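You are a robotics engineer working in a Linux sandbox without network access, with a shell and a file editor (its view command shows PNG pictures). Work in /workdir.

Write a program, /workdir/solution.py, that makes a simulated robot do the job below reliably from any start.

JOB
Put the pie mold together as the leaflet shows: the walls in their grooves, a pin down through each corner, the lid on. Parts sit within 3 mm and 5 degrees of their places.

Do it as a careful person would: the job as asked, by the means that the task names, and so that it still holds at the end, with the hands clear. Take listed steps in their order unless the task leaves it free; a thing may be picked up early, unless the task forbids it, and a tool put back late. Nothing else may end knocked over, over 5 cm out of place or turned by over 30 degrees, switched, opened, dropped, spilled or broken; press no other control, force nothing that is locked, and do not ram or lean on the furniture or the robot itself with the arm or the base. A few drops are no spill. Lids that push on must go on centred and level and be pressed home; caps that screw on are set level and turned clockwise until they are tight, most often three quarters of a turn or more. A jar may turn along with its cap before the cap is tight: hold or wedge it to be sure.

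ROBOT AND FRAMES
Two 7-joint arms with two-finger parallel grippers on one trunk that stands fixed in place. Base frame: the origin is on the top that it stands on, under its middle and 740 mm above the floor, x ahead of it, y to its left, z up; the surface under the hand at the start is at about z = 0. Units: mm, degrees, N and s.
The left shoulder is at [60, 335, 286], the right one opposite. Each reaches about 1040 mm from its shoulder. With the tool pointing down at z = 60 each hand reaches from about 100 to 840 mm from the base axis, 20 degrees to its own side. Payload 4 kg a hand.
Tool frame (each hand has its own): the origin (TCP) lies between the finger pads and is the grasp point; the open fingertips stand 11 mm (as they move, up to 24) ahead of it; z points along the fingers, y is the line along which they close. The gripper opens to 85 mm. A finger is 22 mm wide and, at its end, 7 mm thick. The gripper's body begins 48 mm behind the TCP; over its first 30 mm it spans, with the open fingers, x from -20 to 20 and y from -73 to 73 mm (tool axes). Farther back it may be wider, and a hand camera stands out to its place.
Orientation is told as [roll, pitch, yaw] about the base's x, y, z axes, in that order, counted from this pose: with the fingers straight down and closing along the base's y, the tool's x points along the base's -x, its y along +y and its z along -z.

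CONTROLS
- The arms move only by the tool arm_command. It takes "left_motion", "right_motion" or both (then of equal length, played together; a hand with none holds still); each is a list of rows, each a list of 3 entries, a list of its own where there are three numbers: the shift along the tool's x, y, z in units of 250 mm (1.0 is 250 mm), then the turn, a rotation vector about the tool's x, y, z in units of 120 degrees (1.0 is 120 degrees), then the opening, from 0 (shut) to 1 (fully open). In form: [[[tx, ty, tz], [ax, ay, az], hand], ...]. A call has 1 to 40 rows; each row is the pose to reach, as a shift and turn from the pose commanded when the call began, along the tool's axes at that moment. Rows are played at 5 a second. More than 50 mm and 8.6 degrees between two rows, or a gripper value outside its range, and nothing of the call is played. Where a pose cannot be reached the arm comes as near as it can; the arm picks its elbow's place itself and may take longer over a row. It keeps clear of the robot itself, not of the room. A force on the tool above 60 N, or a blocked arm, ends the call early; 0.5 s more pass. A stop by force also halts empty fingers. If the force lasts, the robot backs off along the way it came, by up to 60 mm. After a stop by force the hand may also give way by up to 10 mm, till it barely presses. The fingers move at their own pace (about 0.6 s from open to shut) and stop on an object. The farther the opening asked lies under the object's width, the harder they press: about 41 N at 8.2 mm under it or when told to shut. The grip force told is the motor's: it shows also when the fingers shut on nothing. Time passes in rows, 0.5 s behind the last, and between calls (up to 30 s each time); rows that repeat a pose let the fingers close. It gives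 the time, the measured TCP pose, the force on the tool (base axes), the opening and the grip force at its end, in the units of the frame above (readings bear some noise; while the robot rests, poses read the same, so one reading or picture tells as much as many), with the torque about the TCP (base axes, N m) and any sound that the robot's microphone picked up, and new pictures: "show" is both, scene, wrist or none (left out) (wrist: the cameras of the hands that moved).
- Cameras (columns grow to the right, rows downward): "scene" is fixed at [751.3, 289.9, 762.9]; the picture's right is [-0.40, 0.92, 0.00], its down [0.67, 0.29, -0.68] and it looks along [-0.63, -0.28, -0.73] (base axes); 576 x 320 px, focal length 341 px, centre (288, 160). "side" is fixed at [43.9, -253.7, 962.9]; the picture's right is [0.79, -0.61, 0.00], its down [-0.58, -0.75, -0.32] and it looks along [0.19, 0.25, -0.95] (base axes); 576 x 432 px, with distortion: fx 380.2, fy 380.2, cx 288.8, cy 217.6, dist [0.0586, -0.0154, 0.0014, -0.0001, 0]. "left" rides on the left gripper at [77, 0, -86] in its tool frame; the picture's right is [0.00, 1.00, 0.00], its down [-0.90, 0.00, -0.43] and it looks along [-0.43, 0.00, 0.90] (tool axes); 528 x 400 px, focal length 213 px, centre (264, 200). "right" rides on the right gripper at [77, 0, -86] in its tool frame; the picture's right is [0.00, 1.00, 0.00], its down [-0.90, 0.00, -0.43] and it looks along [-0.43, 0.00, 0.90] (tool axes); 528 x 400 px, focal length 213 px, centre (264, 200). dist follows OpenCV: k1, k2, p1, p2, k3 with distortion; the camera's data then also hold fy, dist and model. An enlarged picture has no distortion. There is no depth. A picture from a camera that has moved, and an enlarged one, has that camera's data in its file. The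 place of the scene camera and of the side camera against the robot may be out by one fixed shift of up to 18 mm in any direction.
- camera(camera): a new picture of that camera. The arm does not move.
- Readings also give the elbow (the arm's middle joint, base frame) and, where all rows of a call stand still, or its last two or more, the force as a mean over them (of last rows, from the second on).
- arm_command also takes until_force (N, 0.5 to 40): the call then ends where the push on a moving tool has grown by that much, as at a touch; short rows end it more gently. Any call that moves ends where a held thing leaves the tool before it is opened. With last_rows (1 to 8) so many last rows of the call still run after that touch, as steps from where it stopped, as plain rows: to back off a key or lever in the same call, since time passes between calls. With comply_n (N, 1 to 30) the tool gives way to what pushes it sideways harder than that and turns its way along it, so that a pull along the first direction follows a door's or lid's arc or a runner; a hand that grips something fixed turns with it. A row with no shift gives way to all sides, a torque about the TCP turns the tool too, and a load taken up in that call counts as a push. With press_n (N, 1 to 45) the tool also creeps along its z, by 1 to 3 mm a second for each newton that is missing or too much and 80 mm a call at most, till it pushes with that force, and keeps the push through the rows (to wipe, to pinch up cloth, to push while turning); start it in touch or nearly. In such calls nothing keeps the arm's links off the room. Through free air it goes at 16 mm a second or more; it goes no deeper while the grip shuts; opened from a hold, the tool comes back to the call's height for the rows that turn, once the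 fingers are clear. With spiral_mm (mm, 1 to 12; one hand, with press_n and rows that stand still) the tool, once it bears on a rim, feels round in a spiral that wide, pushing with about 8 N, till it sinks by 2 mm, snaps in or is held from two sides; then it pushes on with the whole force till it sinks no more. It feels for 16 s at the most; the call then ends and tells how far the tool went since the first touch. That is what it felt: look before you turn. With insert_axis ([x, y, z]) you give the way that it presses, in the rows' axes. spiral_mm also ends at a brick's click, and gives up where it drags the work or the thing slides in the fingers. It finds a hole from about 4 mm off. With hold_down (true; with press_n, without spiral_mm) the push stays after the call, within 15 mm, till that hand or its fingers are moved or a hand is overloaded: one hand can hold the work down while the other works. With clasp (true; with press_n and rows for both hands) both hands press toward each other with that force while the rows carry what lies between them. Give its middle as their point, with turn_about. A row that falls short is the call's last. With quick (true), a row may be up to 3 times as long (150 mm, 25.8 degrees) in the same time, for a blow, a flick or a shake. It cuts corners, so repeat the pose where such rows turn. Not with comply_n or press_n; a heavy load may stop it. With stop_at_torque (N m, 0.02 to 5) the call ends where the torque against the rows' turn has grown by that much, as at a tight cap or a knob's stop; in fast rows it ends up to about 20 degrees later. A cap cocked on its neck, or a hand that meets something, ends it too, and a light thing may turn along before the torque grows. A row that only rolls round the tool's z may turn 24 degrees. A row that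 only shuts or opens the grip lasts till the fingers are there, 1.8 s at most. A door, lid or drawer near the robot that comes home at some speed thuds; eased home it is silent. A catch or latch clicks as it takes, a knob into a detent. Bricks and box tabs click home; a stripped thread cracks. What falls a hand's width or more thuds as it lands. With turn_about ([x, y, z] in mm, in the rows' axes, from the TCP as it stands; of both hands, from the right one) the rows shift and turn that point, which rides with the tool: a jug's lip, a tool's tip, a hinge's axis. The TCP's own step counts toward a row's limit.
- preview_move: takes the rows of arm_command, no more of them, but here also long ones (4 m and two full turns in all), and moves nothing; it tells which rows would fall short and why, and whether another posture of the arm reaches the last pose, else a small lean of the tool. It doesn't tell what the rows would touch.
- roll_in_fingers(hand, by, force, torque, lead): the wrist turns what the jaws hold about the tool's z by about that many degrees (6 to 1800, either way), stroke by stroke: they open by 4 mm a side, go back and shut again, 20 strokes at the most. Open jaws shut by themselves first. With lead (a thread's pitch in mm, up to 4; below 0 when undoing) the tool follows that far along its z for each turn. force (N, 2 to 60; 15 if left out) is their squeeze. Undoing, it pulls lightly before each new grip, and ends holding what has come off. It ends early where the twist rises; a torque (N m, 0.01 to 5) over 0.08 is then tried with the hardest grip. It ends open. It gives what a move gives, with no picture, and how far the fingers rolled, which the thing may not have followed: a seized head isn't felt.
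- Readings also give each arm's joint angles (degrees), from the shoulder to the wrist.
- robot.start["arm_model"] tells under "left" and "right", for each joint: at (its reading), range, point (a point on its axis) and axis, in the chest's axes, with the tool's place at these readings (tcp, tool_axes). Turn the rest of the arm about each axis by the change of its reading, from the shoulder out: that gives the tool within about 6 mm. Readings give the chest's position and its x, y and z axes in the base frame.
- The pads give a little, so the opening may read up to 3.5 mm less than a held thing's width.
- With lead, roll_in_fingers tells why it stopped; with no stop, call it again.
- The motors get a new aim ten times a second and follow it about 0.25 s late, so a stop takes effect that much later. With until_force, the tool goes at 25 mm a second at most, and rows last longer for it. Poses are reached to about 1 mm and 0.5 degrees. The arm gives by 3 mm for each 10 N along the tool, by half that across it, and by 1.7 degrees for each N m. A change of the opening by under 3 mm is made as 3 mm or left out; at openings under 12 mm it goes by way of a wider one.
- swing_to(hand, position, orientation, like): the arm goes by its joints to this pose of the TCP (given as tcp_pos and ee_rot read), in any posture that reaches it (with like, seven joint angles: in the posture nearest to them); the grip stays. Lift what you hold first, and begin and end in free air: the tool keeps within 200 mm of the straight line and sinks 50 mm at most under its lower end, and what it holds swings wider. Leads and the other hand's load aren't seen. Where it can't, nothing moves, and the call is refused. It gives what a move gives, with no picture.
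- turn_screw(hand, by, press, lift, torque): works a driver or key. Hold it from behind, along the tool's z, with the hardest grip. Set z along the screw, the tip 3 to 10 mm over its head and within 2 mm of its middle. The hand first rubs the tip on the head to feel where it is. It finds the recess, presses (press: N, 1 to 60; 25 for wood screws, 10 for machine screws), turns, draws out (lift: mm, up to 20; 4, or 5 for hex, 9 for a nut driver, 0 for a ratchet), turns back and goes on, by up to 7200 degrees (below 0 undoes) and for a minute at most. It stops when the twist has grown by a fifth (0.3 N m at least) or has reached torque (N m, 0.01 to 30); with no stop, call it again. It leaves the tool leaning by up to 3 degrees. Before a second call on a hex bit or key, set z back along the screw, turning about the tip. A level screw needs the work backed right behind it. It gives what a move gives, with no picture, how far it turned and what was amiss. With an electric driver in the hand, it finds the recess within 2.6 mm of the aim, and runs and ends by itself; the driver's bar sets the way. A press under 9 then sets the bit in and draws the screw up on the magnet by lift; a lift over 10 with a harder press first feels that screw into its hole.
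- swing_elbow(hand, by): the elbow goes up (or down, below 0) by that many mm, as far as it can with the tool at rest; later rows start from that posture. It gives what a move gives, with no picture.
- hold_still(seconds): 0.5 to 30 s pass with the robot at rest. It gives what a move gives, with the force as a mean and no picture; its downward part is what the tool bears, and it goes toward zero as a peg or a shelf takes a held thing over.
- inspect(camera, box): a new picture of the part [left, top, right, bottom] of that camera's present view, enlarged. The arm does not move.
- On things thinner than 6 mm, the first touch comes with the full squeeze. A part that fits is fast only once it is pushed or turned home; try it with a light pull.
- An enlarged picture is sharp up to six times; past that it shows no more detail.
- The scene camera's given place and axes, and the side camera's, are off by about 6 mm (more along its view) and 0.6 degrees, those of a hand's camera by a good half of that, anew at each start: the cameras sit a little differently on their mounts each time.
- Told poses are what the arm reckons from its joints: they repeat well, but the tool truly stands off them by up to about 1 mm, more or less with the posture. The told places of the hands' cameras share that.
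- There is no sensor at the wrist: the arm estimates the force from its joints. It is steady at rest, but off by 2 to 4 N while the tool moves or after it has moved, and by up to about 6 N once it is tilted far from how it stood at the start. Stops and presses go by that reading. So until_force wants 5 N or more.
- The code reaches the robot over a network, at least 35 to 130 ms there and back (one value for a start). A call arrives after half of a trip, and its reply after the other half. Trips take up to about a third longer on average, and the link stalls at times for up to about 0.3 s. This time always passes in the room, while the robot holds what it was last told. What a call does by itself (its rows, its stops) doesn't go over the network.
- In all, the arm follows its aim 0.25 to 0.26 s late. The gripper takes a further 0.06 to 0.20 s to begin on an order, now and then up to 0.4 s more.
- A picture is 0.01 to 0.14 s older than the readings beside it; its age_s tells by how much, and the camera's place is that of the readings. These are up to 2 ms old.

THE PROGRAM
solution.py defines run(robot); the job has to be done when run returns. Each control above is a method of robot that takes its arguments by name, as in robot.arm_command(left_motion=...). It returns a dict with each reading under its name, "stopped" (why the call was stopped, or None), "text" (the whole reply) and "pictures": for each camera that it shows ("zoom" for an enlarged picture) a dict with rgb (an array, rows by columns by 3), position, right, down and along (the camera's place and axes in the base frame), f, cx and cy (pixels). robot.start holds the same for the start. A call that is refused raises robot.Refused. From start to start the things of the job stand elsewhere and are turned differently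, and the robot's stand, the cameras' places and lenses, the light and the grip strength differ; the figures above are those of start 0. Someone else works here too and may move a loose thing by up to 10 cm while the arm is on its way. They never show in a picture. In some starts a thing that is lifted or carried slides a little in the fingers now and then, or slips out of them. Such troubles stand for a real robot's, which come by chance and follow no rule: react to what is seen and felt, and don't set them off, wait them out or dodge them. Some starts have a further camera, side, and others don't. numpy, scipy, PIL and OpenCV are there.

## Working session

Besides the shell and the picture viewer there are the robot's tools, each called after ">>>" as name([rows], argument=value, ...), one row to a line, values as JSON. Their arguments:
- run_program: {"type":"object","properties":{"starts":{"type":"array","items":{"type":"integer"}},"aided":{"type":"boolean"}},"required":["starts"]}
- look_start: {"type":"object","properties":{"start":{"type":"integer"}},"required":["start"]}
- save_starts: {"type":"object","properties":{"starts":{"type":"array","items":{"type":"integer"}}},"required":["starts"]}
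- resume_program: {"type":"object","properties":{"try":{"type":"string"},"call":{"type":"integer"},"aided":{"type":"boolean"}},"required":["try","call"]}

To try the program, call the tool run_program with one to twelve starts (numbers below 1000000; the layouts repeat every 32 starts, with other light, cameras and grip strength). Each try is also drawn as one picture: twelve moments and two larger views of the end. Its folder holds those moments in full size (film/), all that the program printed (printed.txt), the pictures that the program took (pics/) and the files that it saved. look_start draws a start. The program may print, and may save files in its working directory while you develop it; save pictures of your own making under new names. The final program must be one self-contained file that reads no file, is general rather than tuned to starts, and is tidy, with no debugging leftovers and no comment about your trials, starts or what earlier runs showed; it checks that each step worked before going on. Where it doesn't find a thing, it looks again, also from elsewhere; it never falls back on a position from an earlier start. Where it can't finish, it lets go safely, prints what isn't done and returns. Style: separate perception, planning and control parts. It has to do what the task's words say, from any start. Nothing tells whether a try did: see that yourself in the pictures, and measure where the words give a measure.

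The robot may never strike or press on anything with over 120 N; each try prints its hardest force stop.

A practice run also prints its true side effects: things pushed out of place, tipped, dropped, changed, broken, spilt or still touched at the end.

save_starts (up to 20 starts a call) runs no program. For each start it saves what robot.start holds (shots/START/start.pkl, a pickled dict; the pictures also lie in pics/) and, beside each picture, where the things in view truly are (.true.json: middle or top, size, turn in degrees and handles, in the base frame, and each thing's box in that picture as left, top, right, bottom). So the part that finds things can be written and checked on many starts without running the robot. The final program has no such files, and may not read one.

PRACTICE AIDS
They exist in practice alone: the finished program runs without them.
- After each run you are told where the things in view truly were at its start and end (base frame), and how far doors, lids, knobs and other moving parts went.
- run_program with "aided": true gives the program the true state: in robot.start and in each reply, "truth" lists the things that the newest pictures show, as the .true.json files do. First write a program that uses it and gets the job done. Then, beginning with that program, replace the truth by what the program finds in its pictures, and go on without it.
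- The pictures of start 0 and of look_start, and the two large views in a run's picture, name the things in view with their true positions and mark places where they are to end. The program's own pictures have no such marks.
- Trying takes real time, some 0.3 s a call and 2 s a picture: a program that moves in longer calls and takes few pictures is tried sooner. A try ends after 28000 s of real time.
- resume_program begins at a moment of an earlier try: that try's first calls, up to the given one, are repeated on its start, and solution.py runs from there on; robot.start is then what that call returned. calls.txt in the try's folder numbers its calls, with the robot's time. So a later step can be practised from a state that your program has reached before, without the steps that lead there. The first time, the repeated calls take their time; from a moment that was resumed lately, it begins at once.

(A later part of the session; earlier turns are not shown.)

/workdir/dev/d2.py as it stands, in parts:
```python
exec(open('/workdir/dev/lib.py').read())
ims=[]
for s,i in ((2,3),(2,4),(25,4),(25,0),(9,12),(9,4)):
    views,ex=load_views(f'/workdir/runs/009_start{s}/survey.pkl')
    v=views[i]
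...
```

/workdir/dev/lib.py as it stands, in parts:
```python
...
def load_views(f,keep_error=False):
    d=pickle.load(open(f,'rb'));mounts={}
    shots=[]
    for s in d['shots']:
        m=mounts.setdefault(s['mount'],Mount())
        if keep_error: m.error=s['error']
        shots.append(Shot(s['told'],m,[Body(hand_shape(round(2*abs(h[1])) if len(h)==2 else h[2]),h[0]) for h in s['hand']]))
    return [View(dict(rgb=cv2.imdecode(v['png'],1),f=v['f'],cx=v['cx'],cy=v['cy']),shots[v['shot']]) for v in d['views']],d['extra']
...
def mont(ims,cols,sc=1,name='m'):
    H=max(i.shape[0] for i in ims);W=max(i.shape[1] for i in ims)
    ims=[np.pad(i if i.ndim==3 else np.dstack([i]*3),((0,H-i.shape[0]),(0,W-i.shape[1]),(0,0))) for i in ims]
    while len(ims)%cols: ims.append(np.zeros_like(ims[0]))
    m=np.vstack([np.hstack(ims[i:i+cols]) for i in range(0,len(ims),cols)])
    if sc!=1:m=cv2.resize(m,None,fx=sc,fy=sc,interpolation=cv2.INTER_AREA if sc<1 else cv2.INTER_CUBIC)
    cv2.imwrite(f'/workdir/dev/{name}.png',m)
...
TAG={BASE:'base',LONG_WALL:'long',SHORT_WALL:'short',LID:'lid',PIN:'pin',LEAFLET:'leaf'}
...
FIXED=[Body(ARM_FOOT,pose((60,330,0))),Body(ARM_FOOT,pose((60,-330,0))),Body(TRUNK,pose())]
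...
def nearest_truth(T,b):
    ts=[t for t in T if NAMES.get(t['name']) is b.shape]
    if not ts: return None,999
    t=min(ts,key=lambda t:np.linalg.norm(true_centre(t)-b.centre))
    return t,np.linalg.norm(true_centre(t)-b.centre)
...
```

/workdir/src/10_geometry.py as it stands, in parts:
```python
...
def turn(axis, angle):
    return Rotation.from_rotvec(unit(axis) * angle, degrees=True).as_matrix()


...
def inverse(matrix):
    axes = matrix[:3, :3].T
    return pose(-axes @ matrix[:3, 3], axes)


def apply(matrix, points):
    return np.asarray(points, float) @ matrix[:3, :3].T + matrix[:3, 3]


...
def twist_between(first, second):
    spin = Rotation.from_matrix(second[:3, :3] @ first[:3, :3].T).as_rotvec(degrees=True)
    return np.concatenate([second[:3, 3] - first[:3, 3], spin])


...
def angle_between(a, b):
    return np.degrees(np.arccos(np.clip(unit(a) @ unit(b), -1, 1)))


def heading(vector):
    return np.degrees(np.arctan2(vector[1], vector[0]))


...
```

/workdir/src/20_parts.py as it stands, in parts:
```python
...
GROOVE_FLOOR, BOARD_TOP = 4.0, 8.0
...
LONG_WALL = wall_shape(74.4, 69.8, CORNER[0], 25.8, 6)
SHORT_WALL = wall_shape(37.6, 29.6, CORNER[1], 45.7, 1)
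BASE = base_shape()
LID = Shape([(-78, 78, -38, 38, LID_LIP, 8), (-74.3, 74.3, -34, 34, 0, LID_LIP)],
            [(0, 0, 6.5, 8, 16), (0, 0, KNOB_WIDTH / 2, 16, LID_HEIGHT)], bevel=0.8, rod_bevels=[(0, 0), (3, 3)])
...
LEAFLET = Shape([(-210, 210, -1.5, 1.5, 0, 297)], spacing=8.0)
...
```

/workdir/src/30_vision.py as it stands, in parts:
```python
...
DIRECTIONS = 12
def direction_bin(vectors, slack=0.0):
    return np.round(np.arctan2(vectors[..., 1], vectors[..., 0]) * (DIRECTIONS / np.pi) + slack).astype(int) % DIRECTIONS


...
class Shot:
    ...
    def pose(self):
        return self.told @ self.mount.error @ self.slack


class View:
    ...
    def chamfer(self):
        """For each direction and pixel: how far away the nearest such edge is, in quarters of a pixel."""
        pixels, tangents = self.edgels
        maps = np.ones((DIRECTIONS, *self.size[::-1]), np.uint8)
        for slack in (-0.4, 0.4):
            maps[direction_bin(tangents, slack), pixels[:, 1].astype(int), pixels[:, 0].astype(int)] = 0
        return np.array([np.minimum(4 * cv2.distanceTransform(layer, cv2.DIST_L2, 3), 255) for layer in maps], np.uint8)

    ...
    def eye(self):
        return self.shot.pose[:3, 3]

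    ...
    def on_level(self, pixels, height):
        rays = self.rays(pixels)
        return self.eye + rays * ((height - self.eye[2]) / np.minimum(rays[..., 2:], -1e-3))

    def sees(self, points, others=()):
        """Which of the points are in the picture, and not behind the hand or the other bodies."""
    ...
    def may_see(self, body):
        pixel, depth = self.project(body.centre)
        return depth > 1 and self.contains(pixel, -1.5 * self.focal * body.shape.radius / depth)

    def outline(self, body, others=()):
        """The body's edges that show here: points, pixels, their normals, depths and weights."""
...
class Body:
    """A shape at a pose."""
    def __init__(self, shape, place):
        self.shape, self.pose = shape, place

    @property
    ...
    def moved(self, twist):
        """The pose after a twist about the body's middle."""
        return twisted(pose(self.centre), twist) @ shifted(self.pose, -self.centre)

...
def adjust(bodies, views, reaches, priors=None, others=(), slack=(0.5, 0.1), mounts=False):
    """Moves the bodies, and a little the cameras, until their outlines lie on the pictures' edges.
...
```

```bash
cd /workdir; cat > src/40_search.py <<'E'
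# ======================================================================================
# Perception: searching the table for the parts
# ======================================================================================

def resting(shape, axes, floor):
    """The pose with these axes that has the shape's middle over the origin and its lowest point on floor."""
    middle = axes @ shape.centre
    return pose([-middle[0], -middle[1], floor - (shape.skeleton @ axes[2]).min()], axes)


def stances(shape):
    """The ways in which a part may stand or lie."""
    if shape is LEAFLET:
        return [pose(3 * Z, turn(X, -30))]
    if shape is BASE:
        return [np.eye(4)]
    leans = {LID: (0,), LONG_WALL: (0, 95, -90), SHORT_WALL: (0, 95, -80)}[shape]
    return [resting(shape, turn(X, lean), floor) for lean in leans for floor in (0, BOARD_TOP)]


def level_edges(shape, stance, count=64):
    """An even choice of the level edges that show from above."""
    eyes = [apply(inverse(stance), [x, y, 450.0]) for x in (-150, 150) for y in (-150, 150)]
    points, along, _ = (np.concatenate(column) for column in zip(*map(shape.outline, eyes)))
    points, along = apply(stance, points), along @ stance[:3, :3].T
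    level = np.flatnonzero((np.abs(along[:, 2]) < 0.3) & (points[:, 2] < 100))
    picked = level[np.linspace(0, len(level) - 1, count).astype(int)]
    return points[picked], along[picked]


def unexplained_edges(view, bodies):
    """The view's edge pixels, and their directions, that belong to none of the bodies."""
    taken = np.zeros(view.size[::-1], np.uint8)
    for body in filter(view.may_see, bodies):
        _, pixels, normals, depth, _ = view.outline(body, bodies)
        reach = normals[:, ::-1] * [-0.6, 0.6] * (body.shape.spacing * view.focal / depth)[:, None]
        cv2.polylines(taken, np.stack([pixels - reach, pixels + reach], 1).round().astype(np.int32), False, 1, 3)
    pixels, tangents = view.edgels
    keep = taken[pixels[:, 1].astype(int), pixels[:, 0].astype(int)] == 0
    return pixels[keep], tangents[keep]


class Relief:
    """Where the views agree that a level edge runs, cell by cell over a piece of the table."""

    CELL, STOREY = 3.0, 6.0

    def __init__(self, views, region, known):
        self.low, self.known = np.asarray(region[0], float), known
        self.size = np.ceil((region[1] - self.low) / self.CELL).astype(int)
        self.shots = {}
        for view in views:
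            self.shots.setdefault(view.shot, {})[view] = unexplained_edges(view, known)
        self.levels = {}

    def level(self, storey):
        if storey not in self.levels:
            height = storey * self.STOREY
            coarse = np.maximum(self.size // 6, 2)
            spots = np.dstack(np.meshgrid(*((np.arange(n) + 0.5) / n for n in coarse))) * self.size * self.CELL + self.low
            spots = np.insert(spots.reshape(-1, 2), 2, height, axis=1)
            large = [body for body in self.known if body.shape.radius > 150]
            votes, voters = np.zeros((DIRECTIONS, *self.size[::-1]), np.float32), np.float32(1)
            for edges in self.shots.values():
                seen = np.any([view.sees(spots, large) for view in edges], 0).reshape(coarse[::-1])
                if seen.any():
                    seen = cv2.resize(seen.astype(np.float32), tuple(self.size))
                    votes += self._laid_out(edges, height) * seen
                    voters = voters + seen
            self.levels[storey] = votes / voters
        return self.levels[storey]

    def _laid_out(self, edges, height):
        """The edges of one shot on a level, less what their clutter would match by chance."""
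        layers = np.zeros((DIRECTIONS, *self.size[::-1]), np.float32)
        for view, (pixels, tangents) in edges.items():
            points = view.on_level(pixels, height)[:, :2]
            along = view.on_level(pixels + tangents, height)[:, :2] - points
            cells = np.round((points - self.low) / self.CELL).astype(int)
            inside = ((cells >= 0) & (cells < self.size)).all(1)
            for slack in (-0.3, 0.3):
                layers[direction_bin(along[inside], slack), cells[inside, 1], cells[inside, 0]] = 1
        for layer in layers:
            layer[:] = np.minimum(2.2 * cv2.GaussianBlur(layer, (0, 0), 1.0), 1)
            layer -= 0.7 * cv2.blur(layer, (13, 13))
        return layers

    def candidates(self, shape, stance, count):
        """The bodies, in a stance shifted and turned on the table, that fit the edges best."""
        points, along = level_edges(shape, stance)
        pad = int(np.abs(points[:, :2]).max() * 1.5 / self.CELL) + 1
        storeys = np.round(points[:, 2] / self.STOREY).astype(int)
        padded = {s: np.pad(self.level(s), ((0, 0), (pad, pad), (pad, pad))) for s in set(storeys)}
        yaws = np.arange(0, 180 if shape in (BASE, LID) else 360, np.clip(400 / shape.radius, 2, 7.5))
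        fits = np.zeros((len(yaws), *self.size[::-1]), np.float32)
        for fit, yaw in zip(fits, yaws):
            axes = turn(Z, yaw)
            cells = np.round((points @ axes.T)[:, :2] / self.CELL).astype(int) + pad
            for storey, direction, (x, y) in zip(storeys, direction_bin(along @ axes.T), cells):
                fit += padded[storey][direction, y:y + self.size[1], x:x + self.size[0]]
        found = []
        for _ in range(count):
            index, y, x = np.unravel_index(fits.argmax(), fits.shape)
            found.append(Body(shape, pose([*(self.low + self.CELL * np.array([x, y])), 0], turn(Z, yaws[index])) @ stance))
            near = int(0.4 * shape.radius / self.CELL)
            fits[(index + np.arange(-4, 5)) % len(yaws), max(y - near, 0):y + near, max(x - near, 0):x + near] = 0
        return found


def edge_match(views, body, twists, tolerance, others=(), count=80):
    """How well the body's outline lies on edges after each of the twists about its middle."""
    centre = body.centre
    axes = Rotation.from_rotvec(twists[:, 3:], degrees=True).as_matrix()
    found, total = np.zeros(len(twists)), len(body.shape.edges) / 8
    for view in views:
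        points, _, normals, depth, weights = view.outline(body, others)
        if len(points) < 8:
            continue
        share = max(1.0, len(points) / count)
        picked = np.arange(0, len(points) - 0.5, share).astype(int)
        back = inverse(view.shot.pose)
        local = (points[picked] - centre) @ (back[:3, :3] @ axes).transpose(0, 2, 1) + apply(back, centre + twists[:, :3])[:, None]
        pixels = np.clip(np.round(view.middle + view.focal * local[..., :2] / local[..., 2:]), 0, view.size - 1).astype(int)
        away = view.chamfer[direction_bin(normals[picked, ::-1] * [1, -1]), pixels[..., 1], pixels[..., 0]] / 4
        spread = np.maximum(tolerance * view.focal / depth[picked], 1.0)
        found += share * (1 / (1 + (away / spread) ** 2)) @ weights[picked]
        total += share * weights[picked].sum()
    return found / total


def shake_into_place(body, views, spreads, tolerances, others=(), samples=200):
    """A random search round the body's pose that narrows down on the best match. Gives that match."""
    random = np.random.default_rng(0)
    cover = np.diag(np.asarray(spreads, float) ** 2)
    for tolerance in tolerances:
        twists = random.multivariate_normal(np.zeros(6), cover, samples)
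        twists[0] = 0
        match = edge_match(views, body, twists, tolerance, others)
        best = twists[np.argsort(-match)[:samples // 10]]
        step = np.average(best, 0, weights=1 / (1 + np.arange(len(best))))
        cover = 0.3 * cover + 0.7 * np.cov(best.T) + 0.3 * np.outer(step, step)
        body.pose = body.moved(step)
    return match.max()


def best_views(views, body, count, others=()):
    """The views that show the body largest, one from each shot."""
    def worth(view):
        points = apply(body.pose, body.shape.skeleton[::max(1, len(body.shape.skeleton) // 20)])
        return view.sees(points, others).mean() ** 2 * view.focal / np.linalg.norm(view.eye - body.centre)

    ranked = sorted(((worth(view), i) for i, view in enumerate(views) if view.may_see(body)), reverse=True)
    chosen = {}
    for value, index in ranked:
        if value > 0.15 * ranked[0][0]:
            chosen.setdefault(views[index].shot, views[index])
    return list(chosen.values())[:count]


def overlap(first, second):
    """Whether two bodies claim the same room."""
    if np.linalg.norm(first.centre - second.centre) > first.shape.radius + second.shape.radius:
        return False
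    inside = np.abs(apply(inverse(second.pose) @ first.pose, first.shape.skeleton) - second.shape.centre)
    return (inside < (second.shape.bounds[1] - second.shape.bounds[0]) / 2 + 2).all(1).mean() > 0.3


def flipped(body):
    """The poses in which a wall fills the same room the other way round."""
    return [Body(body.shape, body.moved(np.concatenate([np.zeros(3), 180 * axis]))) for axis in body.pose[:3, :3].T]


def polish(body, views, others, wide=1.0):
    """Fits a roughly placed body to the views and notes how well it matches."""
    tilt = {BASE: 0.1, LEAFLET: 0.7, LID: 2.5}.get(body.shape, 6.0)
    spreads = wide * np.array([3, 3, min(tilt + 1, 4), tilt, tilt, 200 / body.shape.radius])
    views = best_views(views, body, 6, others)
    shake_into_place(body, views, spreads, (3.5, 3, 2.5, 2, 2, 1.5), others)
    adjust([body], views, (1.5, 1.2, 1, 1), {body: (body.pose, spreads)}, others, slack=None)
    body.match = edge_match(views, body, np.zeros((1, 6)), 1.2, others)[0]
    return body


def search(shape, views, region, known, count=1):
    """Up to count bodies of this shape in the region, the likeliest first, leaving out the known ones."""
    relief = Relief(views, region, known)
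    guesses = [body for stance in stances(shape) for body in relief.candidates(shape, stance, 12 if shape is LEAFLET else 2 + 2 * count)]
    guesses = [body for body in guesses if not any(overlap(body, other) for other in known)]
    for body in guesses:
        body.match = shake_into_place(body, best_views(views, body, 4, known), (3, 3, 3, 4, 4, 3), (3, 2), known, 120) 
    guesses = [polish(body, views, known) for body in sorted(guesses, key=lambda body: -body.match)[:5 * count]]
    found = []
    while guesses and len(found) < count:
        best = max(guesses, key=lambda body: body.match)
        if shape in (LONG_WALL, SHORT_WALL):
            best = max([best, *(polish(body, views, known) for body in flipped(best))], key=lambda body: body.match)
        found.append(best)
        guesses = [body for body in guesses if not overlap(body, best)]
    return found
E
python - <<'E'
p='/workdir/src/30_vision.py'
s=open(p).read()
s=s.replace('''        self.shape, self.pose = shape, place
''','''        self.shape, self.pose, self.match = shape, place, 0.0
''')
open(p,'w').write(s)
E
cat > dev/d3.py <<'E'
exec(open('/workdir/dev/lib.py').read())
REG=np.array([(-30,-520),(870,620)])
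def rep(b,T):
    t,d=nearest_truth(T,b)
    dy=(heading(b.pose[:3,0])-t['yaw']+180)%360-180
    if b.shape in(BASE,LID): dy=(dy+90)%180-90
    return '%s %.2f d=%.0f dy=%.0f t=%.0f/%d'%(TAG[b.shape],b.match,d,dy,angle_between(b.pose[:3,2],Z),t['tilt'])
for s in sys.argv[1:]:
    views,ex=load_views(f'/workdir/runs/009_start{s}/survey.pkl');T=ex['truth']
    t0=time.time();known=list(FIXED);out=[]
    for sh in (LEAFLET,BASE,LID):
        f=search(sh,views,REG,known,1);known+=f;out+=[rep(b,T) for b in f]
    base,lid=known[-2:]
    adjust([base,lid],views,(2,2,1.5,1.5,1,1,1),{base:(pose(base.pose[:3,3]*[1,1,0],turn(Z,heading(base.pose[:3,0]))),(20,20,1,.2,.2,20))},known[:-2],mounts=True)
    print(s,'%.0fs'%(time.time()-t0),' | '.join(out),[twist_between(np.eye(4),m.error) for m in dict.fromkeys(v.shot.mount for v in views)])
    for sh in (LONG_WALL,SHORT_WALL):
        f=search(sh,views,REG,known,3);known+=f[:2]
        print('    %.0fs'%(time.time()-t0),' | '.join(rep(b,T) for b in f))
E
(python dev/d3.py 2 3 5 7 9 12 > /tmp/a.txt 2>&1 &  python dev/d3.py 17 18 19 25 28 31 > /tmp/b.txt 2>&1; wait); cat /tmp/a.txt /tmp/b.txt
```

```text
2 6s leaf 0.60 d=4 dy=0 t=32/0 | base 0.40 d=5 dy=0 t=3/0 | lid 0.56 d=4 dy=0 t=1/0 [array([-1.25, -4.17, -0.39, -0.44,  0.26, -0.29]), array([-1.32, -0.64,  3.75,  0.32, -0.03,  0.18])]
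    16s long 0.36 d=5 dy=180 t=0/0 | long 0.32 d=7 dy=180 t=7/5 | long 0.31 d=53 dy=1 t=72/0
    23s short 0.42 d=3 dy=179 t=3/0 | short 0.41 d=3 dy=-180 t=74/80 | short 0.24 d=547 dy=-75 t=11/0
3 6s leaf 0.64 d=3 dy=-0 t=32/0 | base 0.45 d=6 dy=-0 t=3/0 | lid 0.45 d=1 dy=1 t=6/5 [array([-1.  , -1.46, -0.71,  0.16,  0.01,  0.05]), array([ 7.79, -0.65, -1.81,  0.01, -0.6 , -0.46])]
    15s long 0.48 d=2 dy=-180 t=2/0 | long 0.47 d=3 dy=-180 t=0/0 | long 0.20 d=21 dy=1 t=85/0
    22s short 0.46 d=2 dy=-179 t=2/0 | short 0.40 d=3 dy=180 t=3/0 | short 0.42 d=522 dy=-46 t=155/0
5 6s leaf 0.54 d=2 dy=0 t=30/0 | base 0.46 d=2 dy=-0 t=2/0 | lid 0.44 d=6 dy=0 t=3/0 [array([ 4.45,  6.14, -0.05,  0.9 , -0.37,  0.07]), array([-1.62, -5.58, -2.85, -0.83,  0.35, -0.33])]
    13s long 0.42 d=9 dy=0 t=94/96 | long 0.38 d=1 dy=-179 t=3/0
    20s short 0.39 d=5 dy=179 t=1/0 | short 0.36 d=7 dy=179 t=1/0 | short 0.30 d=587 dy=-23 t=83/0
7 6s leaf 0.58 d=7 dy=-0 t=29/0 | base 0.51 d=3 dy=0 t=5/0 | lid 0.47 d=4 dy=-0 t=1/0 [array([ 2.63,  1.46, -1.37,  0.4 , -0.34, -0.19]), array([ 0.46, -2.67, -3.87, -0.6 ,  0.  , -0.01])]
    14s long 0.50 d=2 dy=-179 t=1/0 | long 0.45 d=2 dy=180 t=89/90 | long 0.26 d=120 dy=-94 t=3/0
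    21s short 0.40 d=2 dy=177 t=4/0 | short 0.37 d=3 dy=-179 t=6/8 | short 0.33 d=220 dy=-19 t=85/8
9 5s leaf 0.55 d=5 dy=-1 t=30/0 | base 0.57 d=2 dy=-1 t=1/0 | lid 0.62 d=2 dy=0 t=0/0 [array([ 1.71,  1.28, -0.77,  0.07, -0.21, -0.24]), array([-1.09, -1.65, -5.06, -0.23,  0.02, -0.01])]
    14s long 0.49 d=4 dy=180 t=90/90 | long 0.44 d=3 dy=180 t=1/0 | long 0.25 d=571 dy=115 t=7/0
    22s short 0.52 d=3 dy=-180 t=1/0 | short 0.46 d=2 dy=180 t=101/101 | short 0.31 d=595 dy=-42 t=86/101
12 6s leaf 0.56 d=2 dy=0 t=34/0 | base 0.50 d=3 dy=-0 t=1/0 | lid 0.55 d=4 dy=-0 t=0/0 [array([ 3.24, -4.06, -2.74, -0.49, -0.03, -0.17]), array([ 1.46,  0.17, -3.07,  0.05, -0.03,  0.1 ])]
    14s long 0.41 d=2 dy=179 t=93/94 | long 0.40 d=2 dy=-180 t=1/0 | long 0.30 d=49 dy=-179 t=81/0
    21s short 0.43 d=2 dy=-180 t=1/0 | short 0.42 d=2 dy=-180 t=0/0 | short 0.30 d=544 dy=-89 t=91/0
17 6s leaf 0.68 d=3 dy=-1 t=28/0 | base 0.57 d=2 dy=1 t=1/0 | lid 0.58 d=2 dy=0 t=1/0 [array([ 0.38,  0.51,  4.66,  0.15,  0.06, -0.25]), array([ 1.38, -1.99,  1.76, -0.09, -0.42,  0.52])]
    16s long 0.45 d=2 dy=180 t=102/101 | long 0.45 d=1 dy=-180 t=1/0 | long 0.30 d=59 dy=1 t=102/0
    23s short 0.52 d=1 dy=-180 t=79/80 | short 0.47 d=1 dy=-180 t=89/89 | short 0.29 d=258 dy=-65 t=14/89
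18 7s leaf 0.61 d=3 dy=-0 t=30/0 | base 0.55 d=6 dy=-1 t=0/0 | lid 0.50 d=4 dy=0 t=1/0 [array([ 2.4 ,  3.68, -1.  ,  0.12, -0.02, -0.08]), array([-0.9 ,  0.99, -1.18, -0.15, -0.04, -0.22])]
    16s long 0.44 d=10 dy=-0 t=7/0 | long 0.40 d=10 dy=-1 t=1/0 | long 0.34 d=45 dy=179 t=73/0
    23s short 0.53 d=3 dy=180 t=1/0 | short 0.43 d=2 dy=-180 t=0/0 | short 0.34 d=558 dy=177 t=91/0
19 6s leaf 0.61 d=5 dy=-1 t=30/0 | base 0.49 d=3 dy=-0 t=3/0 | lid 0.46 d=6 dy=-0 t=4/4 [array([-0.55,  2.82,  1.76,  0.42,  0.27,  0.39]), array([ 1.1 ,  3.45, -2.62,  0.22, -0.12, -0.15])]
    14s long 0.45 d=3 dy=-179 t=1/0 | long 0.35 d=17 dy=0 t=96/96 | long 0.32 d=64 dy=-178 t=33/0
    21s short 0.36 d=9 dy=180 t=1/0 | short 0.34 d=6 dy=-180 t=79/80 | short 0.28 d=564 dy=100 t=91/0
25 6s leaf 0.73 d=4 dy=0 t=31/0 | base 0.59 d=4 dy=0 t=2/0 | lid 0.58 d=1 dy=-0 t=6/5 [array([-2.64,  3.21, -2.08,  0.31,  0.24, -0.04]), array([-1.62,  4.33, -4.37,  0.29,  0.1 ,  0.27])]
    14s long 0.54 d=1 dy=180 t=1/0 | long 0.45 d=1 dy=180 t=1/0
    21s short 0.46 d=1 dy=180 t=0/0 | short 0.44 d=1 dy=180 t=15/15 | short 0.32 d=544 dy=-9 t=73/15
28 6s leaf 0.63 d=7 dy=0 t=32/0 | base 0.47 d=5 dy=-1 t=4/0 | lid 0.52 d=6 dy=0 t=0/0 [array([ 4.2 ,  2.32, -3.97,  0.44, -0.06,  0.22]), array([ 2.55, -5.94, -0.47, -0.57, -0.46, -0.11])]
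    15s long 0.41 d=20 dy=-0 t=1/0 | long 0.40 d=7 dy=179 t=0/0 | long 0.25 d=130 dy=91 t=23/0
    23s short 0.44 d=5 dy=-179 t=3/0 | short 0.37 d=5 dy=179 t=80/83 | short 0.27 d=576 dy=-15 t=12/83
31 6s leaf 0.55 d=6 dy=0 t=28/0 | base 0.49 d=4 dy=1 t=1/0 | lid 0.44 d=5 dy=0 t=6/0 [array([ 1.96,  4.55, -3.51,  0.12,  0.12, -0.06]), array([-0.04,  9.1 ,  3.39,  1.15, -0.07,  0.42])]
    14s long 0.48 d=2 dy=-180 t=4/0 | long 0.38 d=2 dy=-179 t=0/0
    21s short 0.46 d=3 dy=-179 t=68/72 | short 0.26 d=67 dy=-8 t=75/93 | short 0.25 d=205 dy=71 t=8/72
```

```bash
cd /workdir; cat > dev/d4.py <<'E'
exec(open('/workdir/dev/lib.py').read())
ims=[]
for s,i in ((2,3),(17,1),(25,4),(18,9),(9,12),(5,21)):
    views,ex=load_views(f'/workdir/runs/009_start{s}/survey.pkl')
    v=views[i]
    L=np.log(cv2.GaussianBlur(v.rgb.astype(np.float32),(0,0),0.8)+14)
    y=(L[...,0]+L[...,1])/2-L[...,2]
    m=np.percentile(y,60)
    print(m)
    ims+=[v.rgb[:,:,::-1],np.clip((y-m)*400,0,255).astype(np.uint8)]
mont(ims,4,0.9)
E
python dev/d4.py
```

```text
0.30736893
0.2549135
0.33556652
0.398734
0.43843955
0.30720568
```

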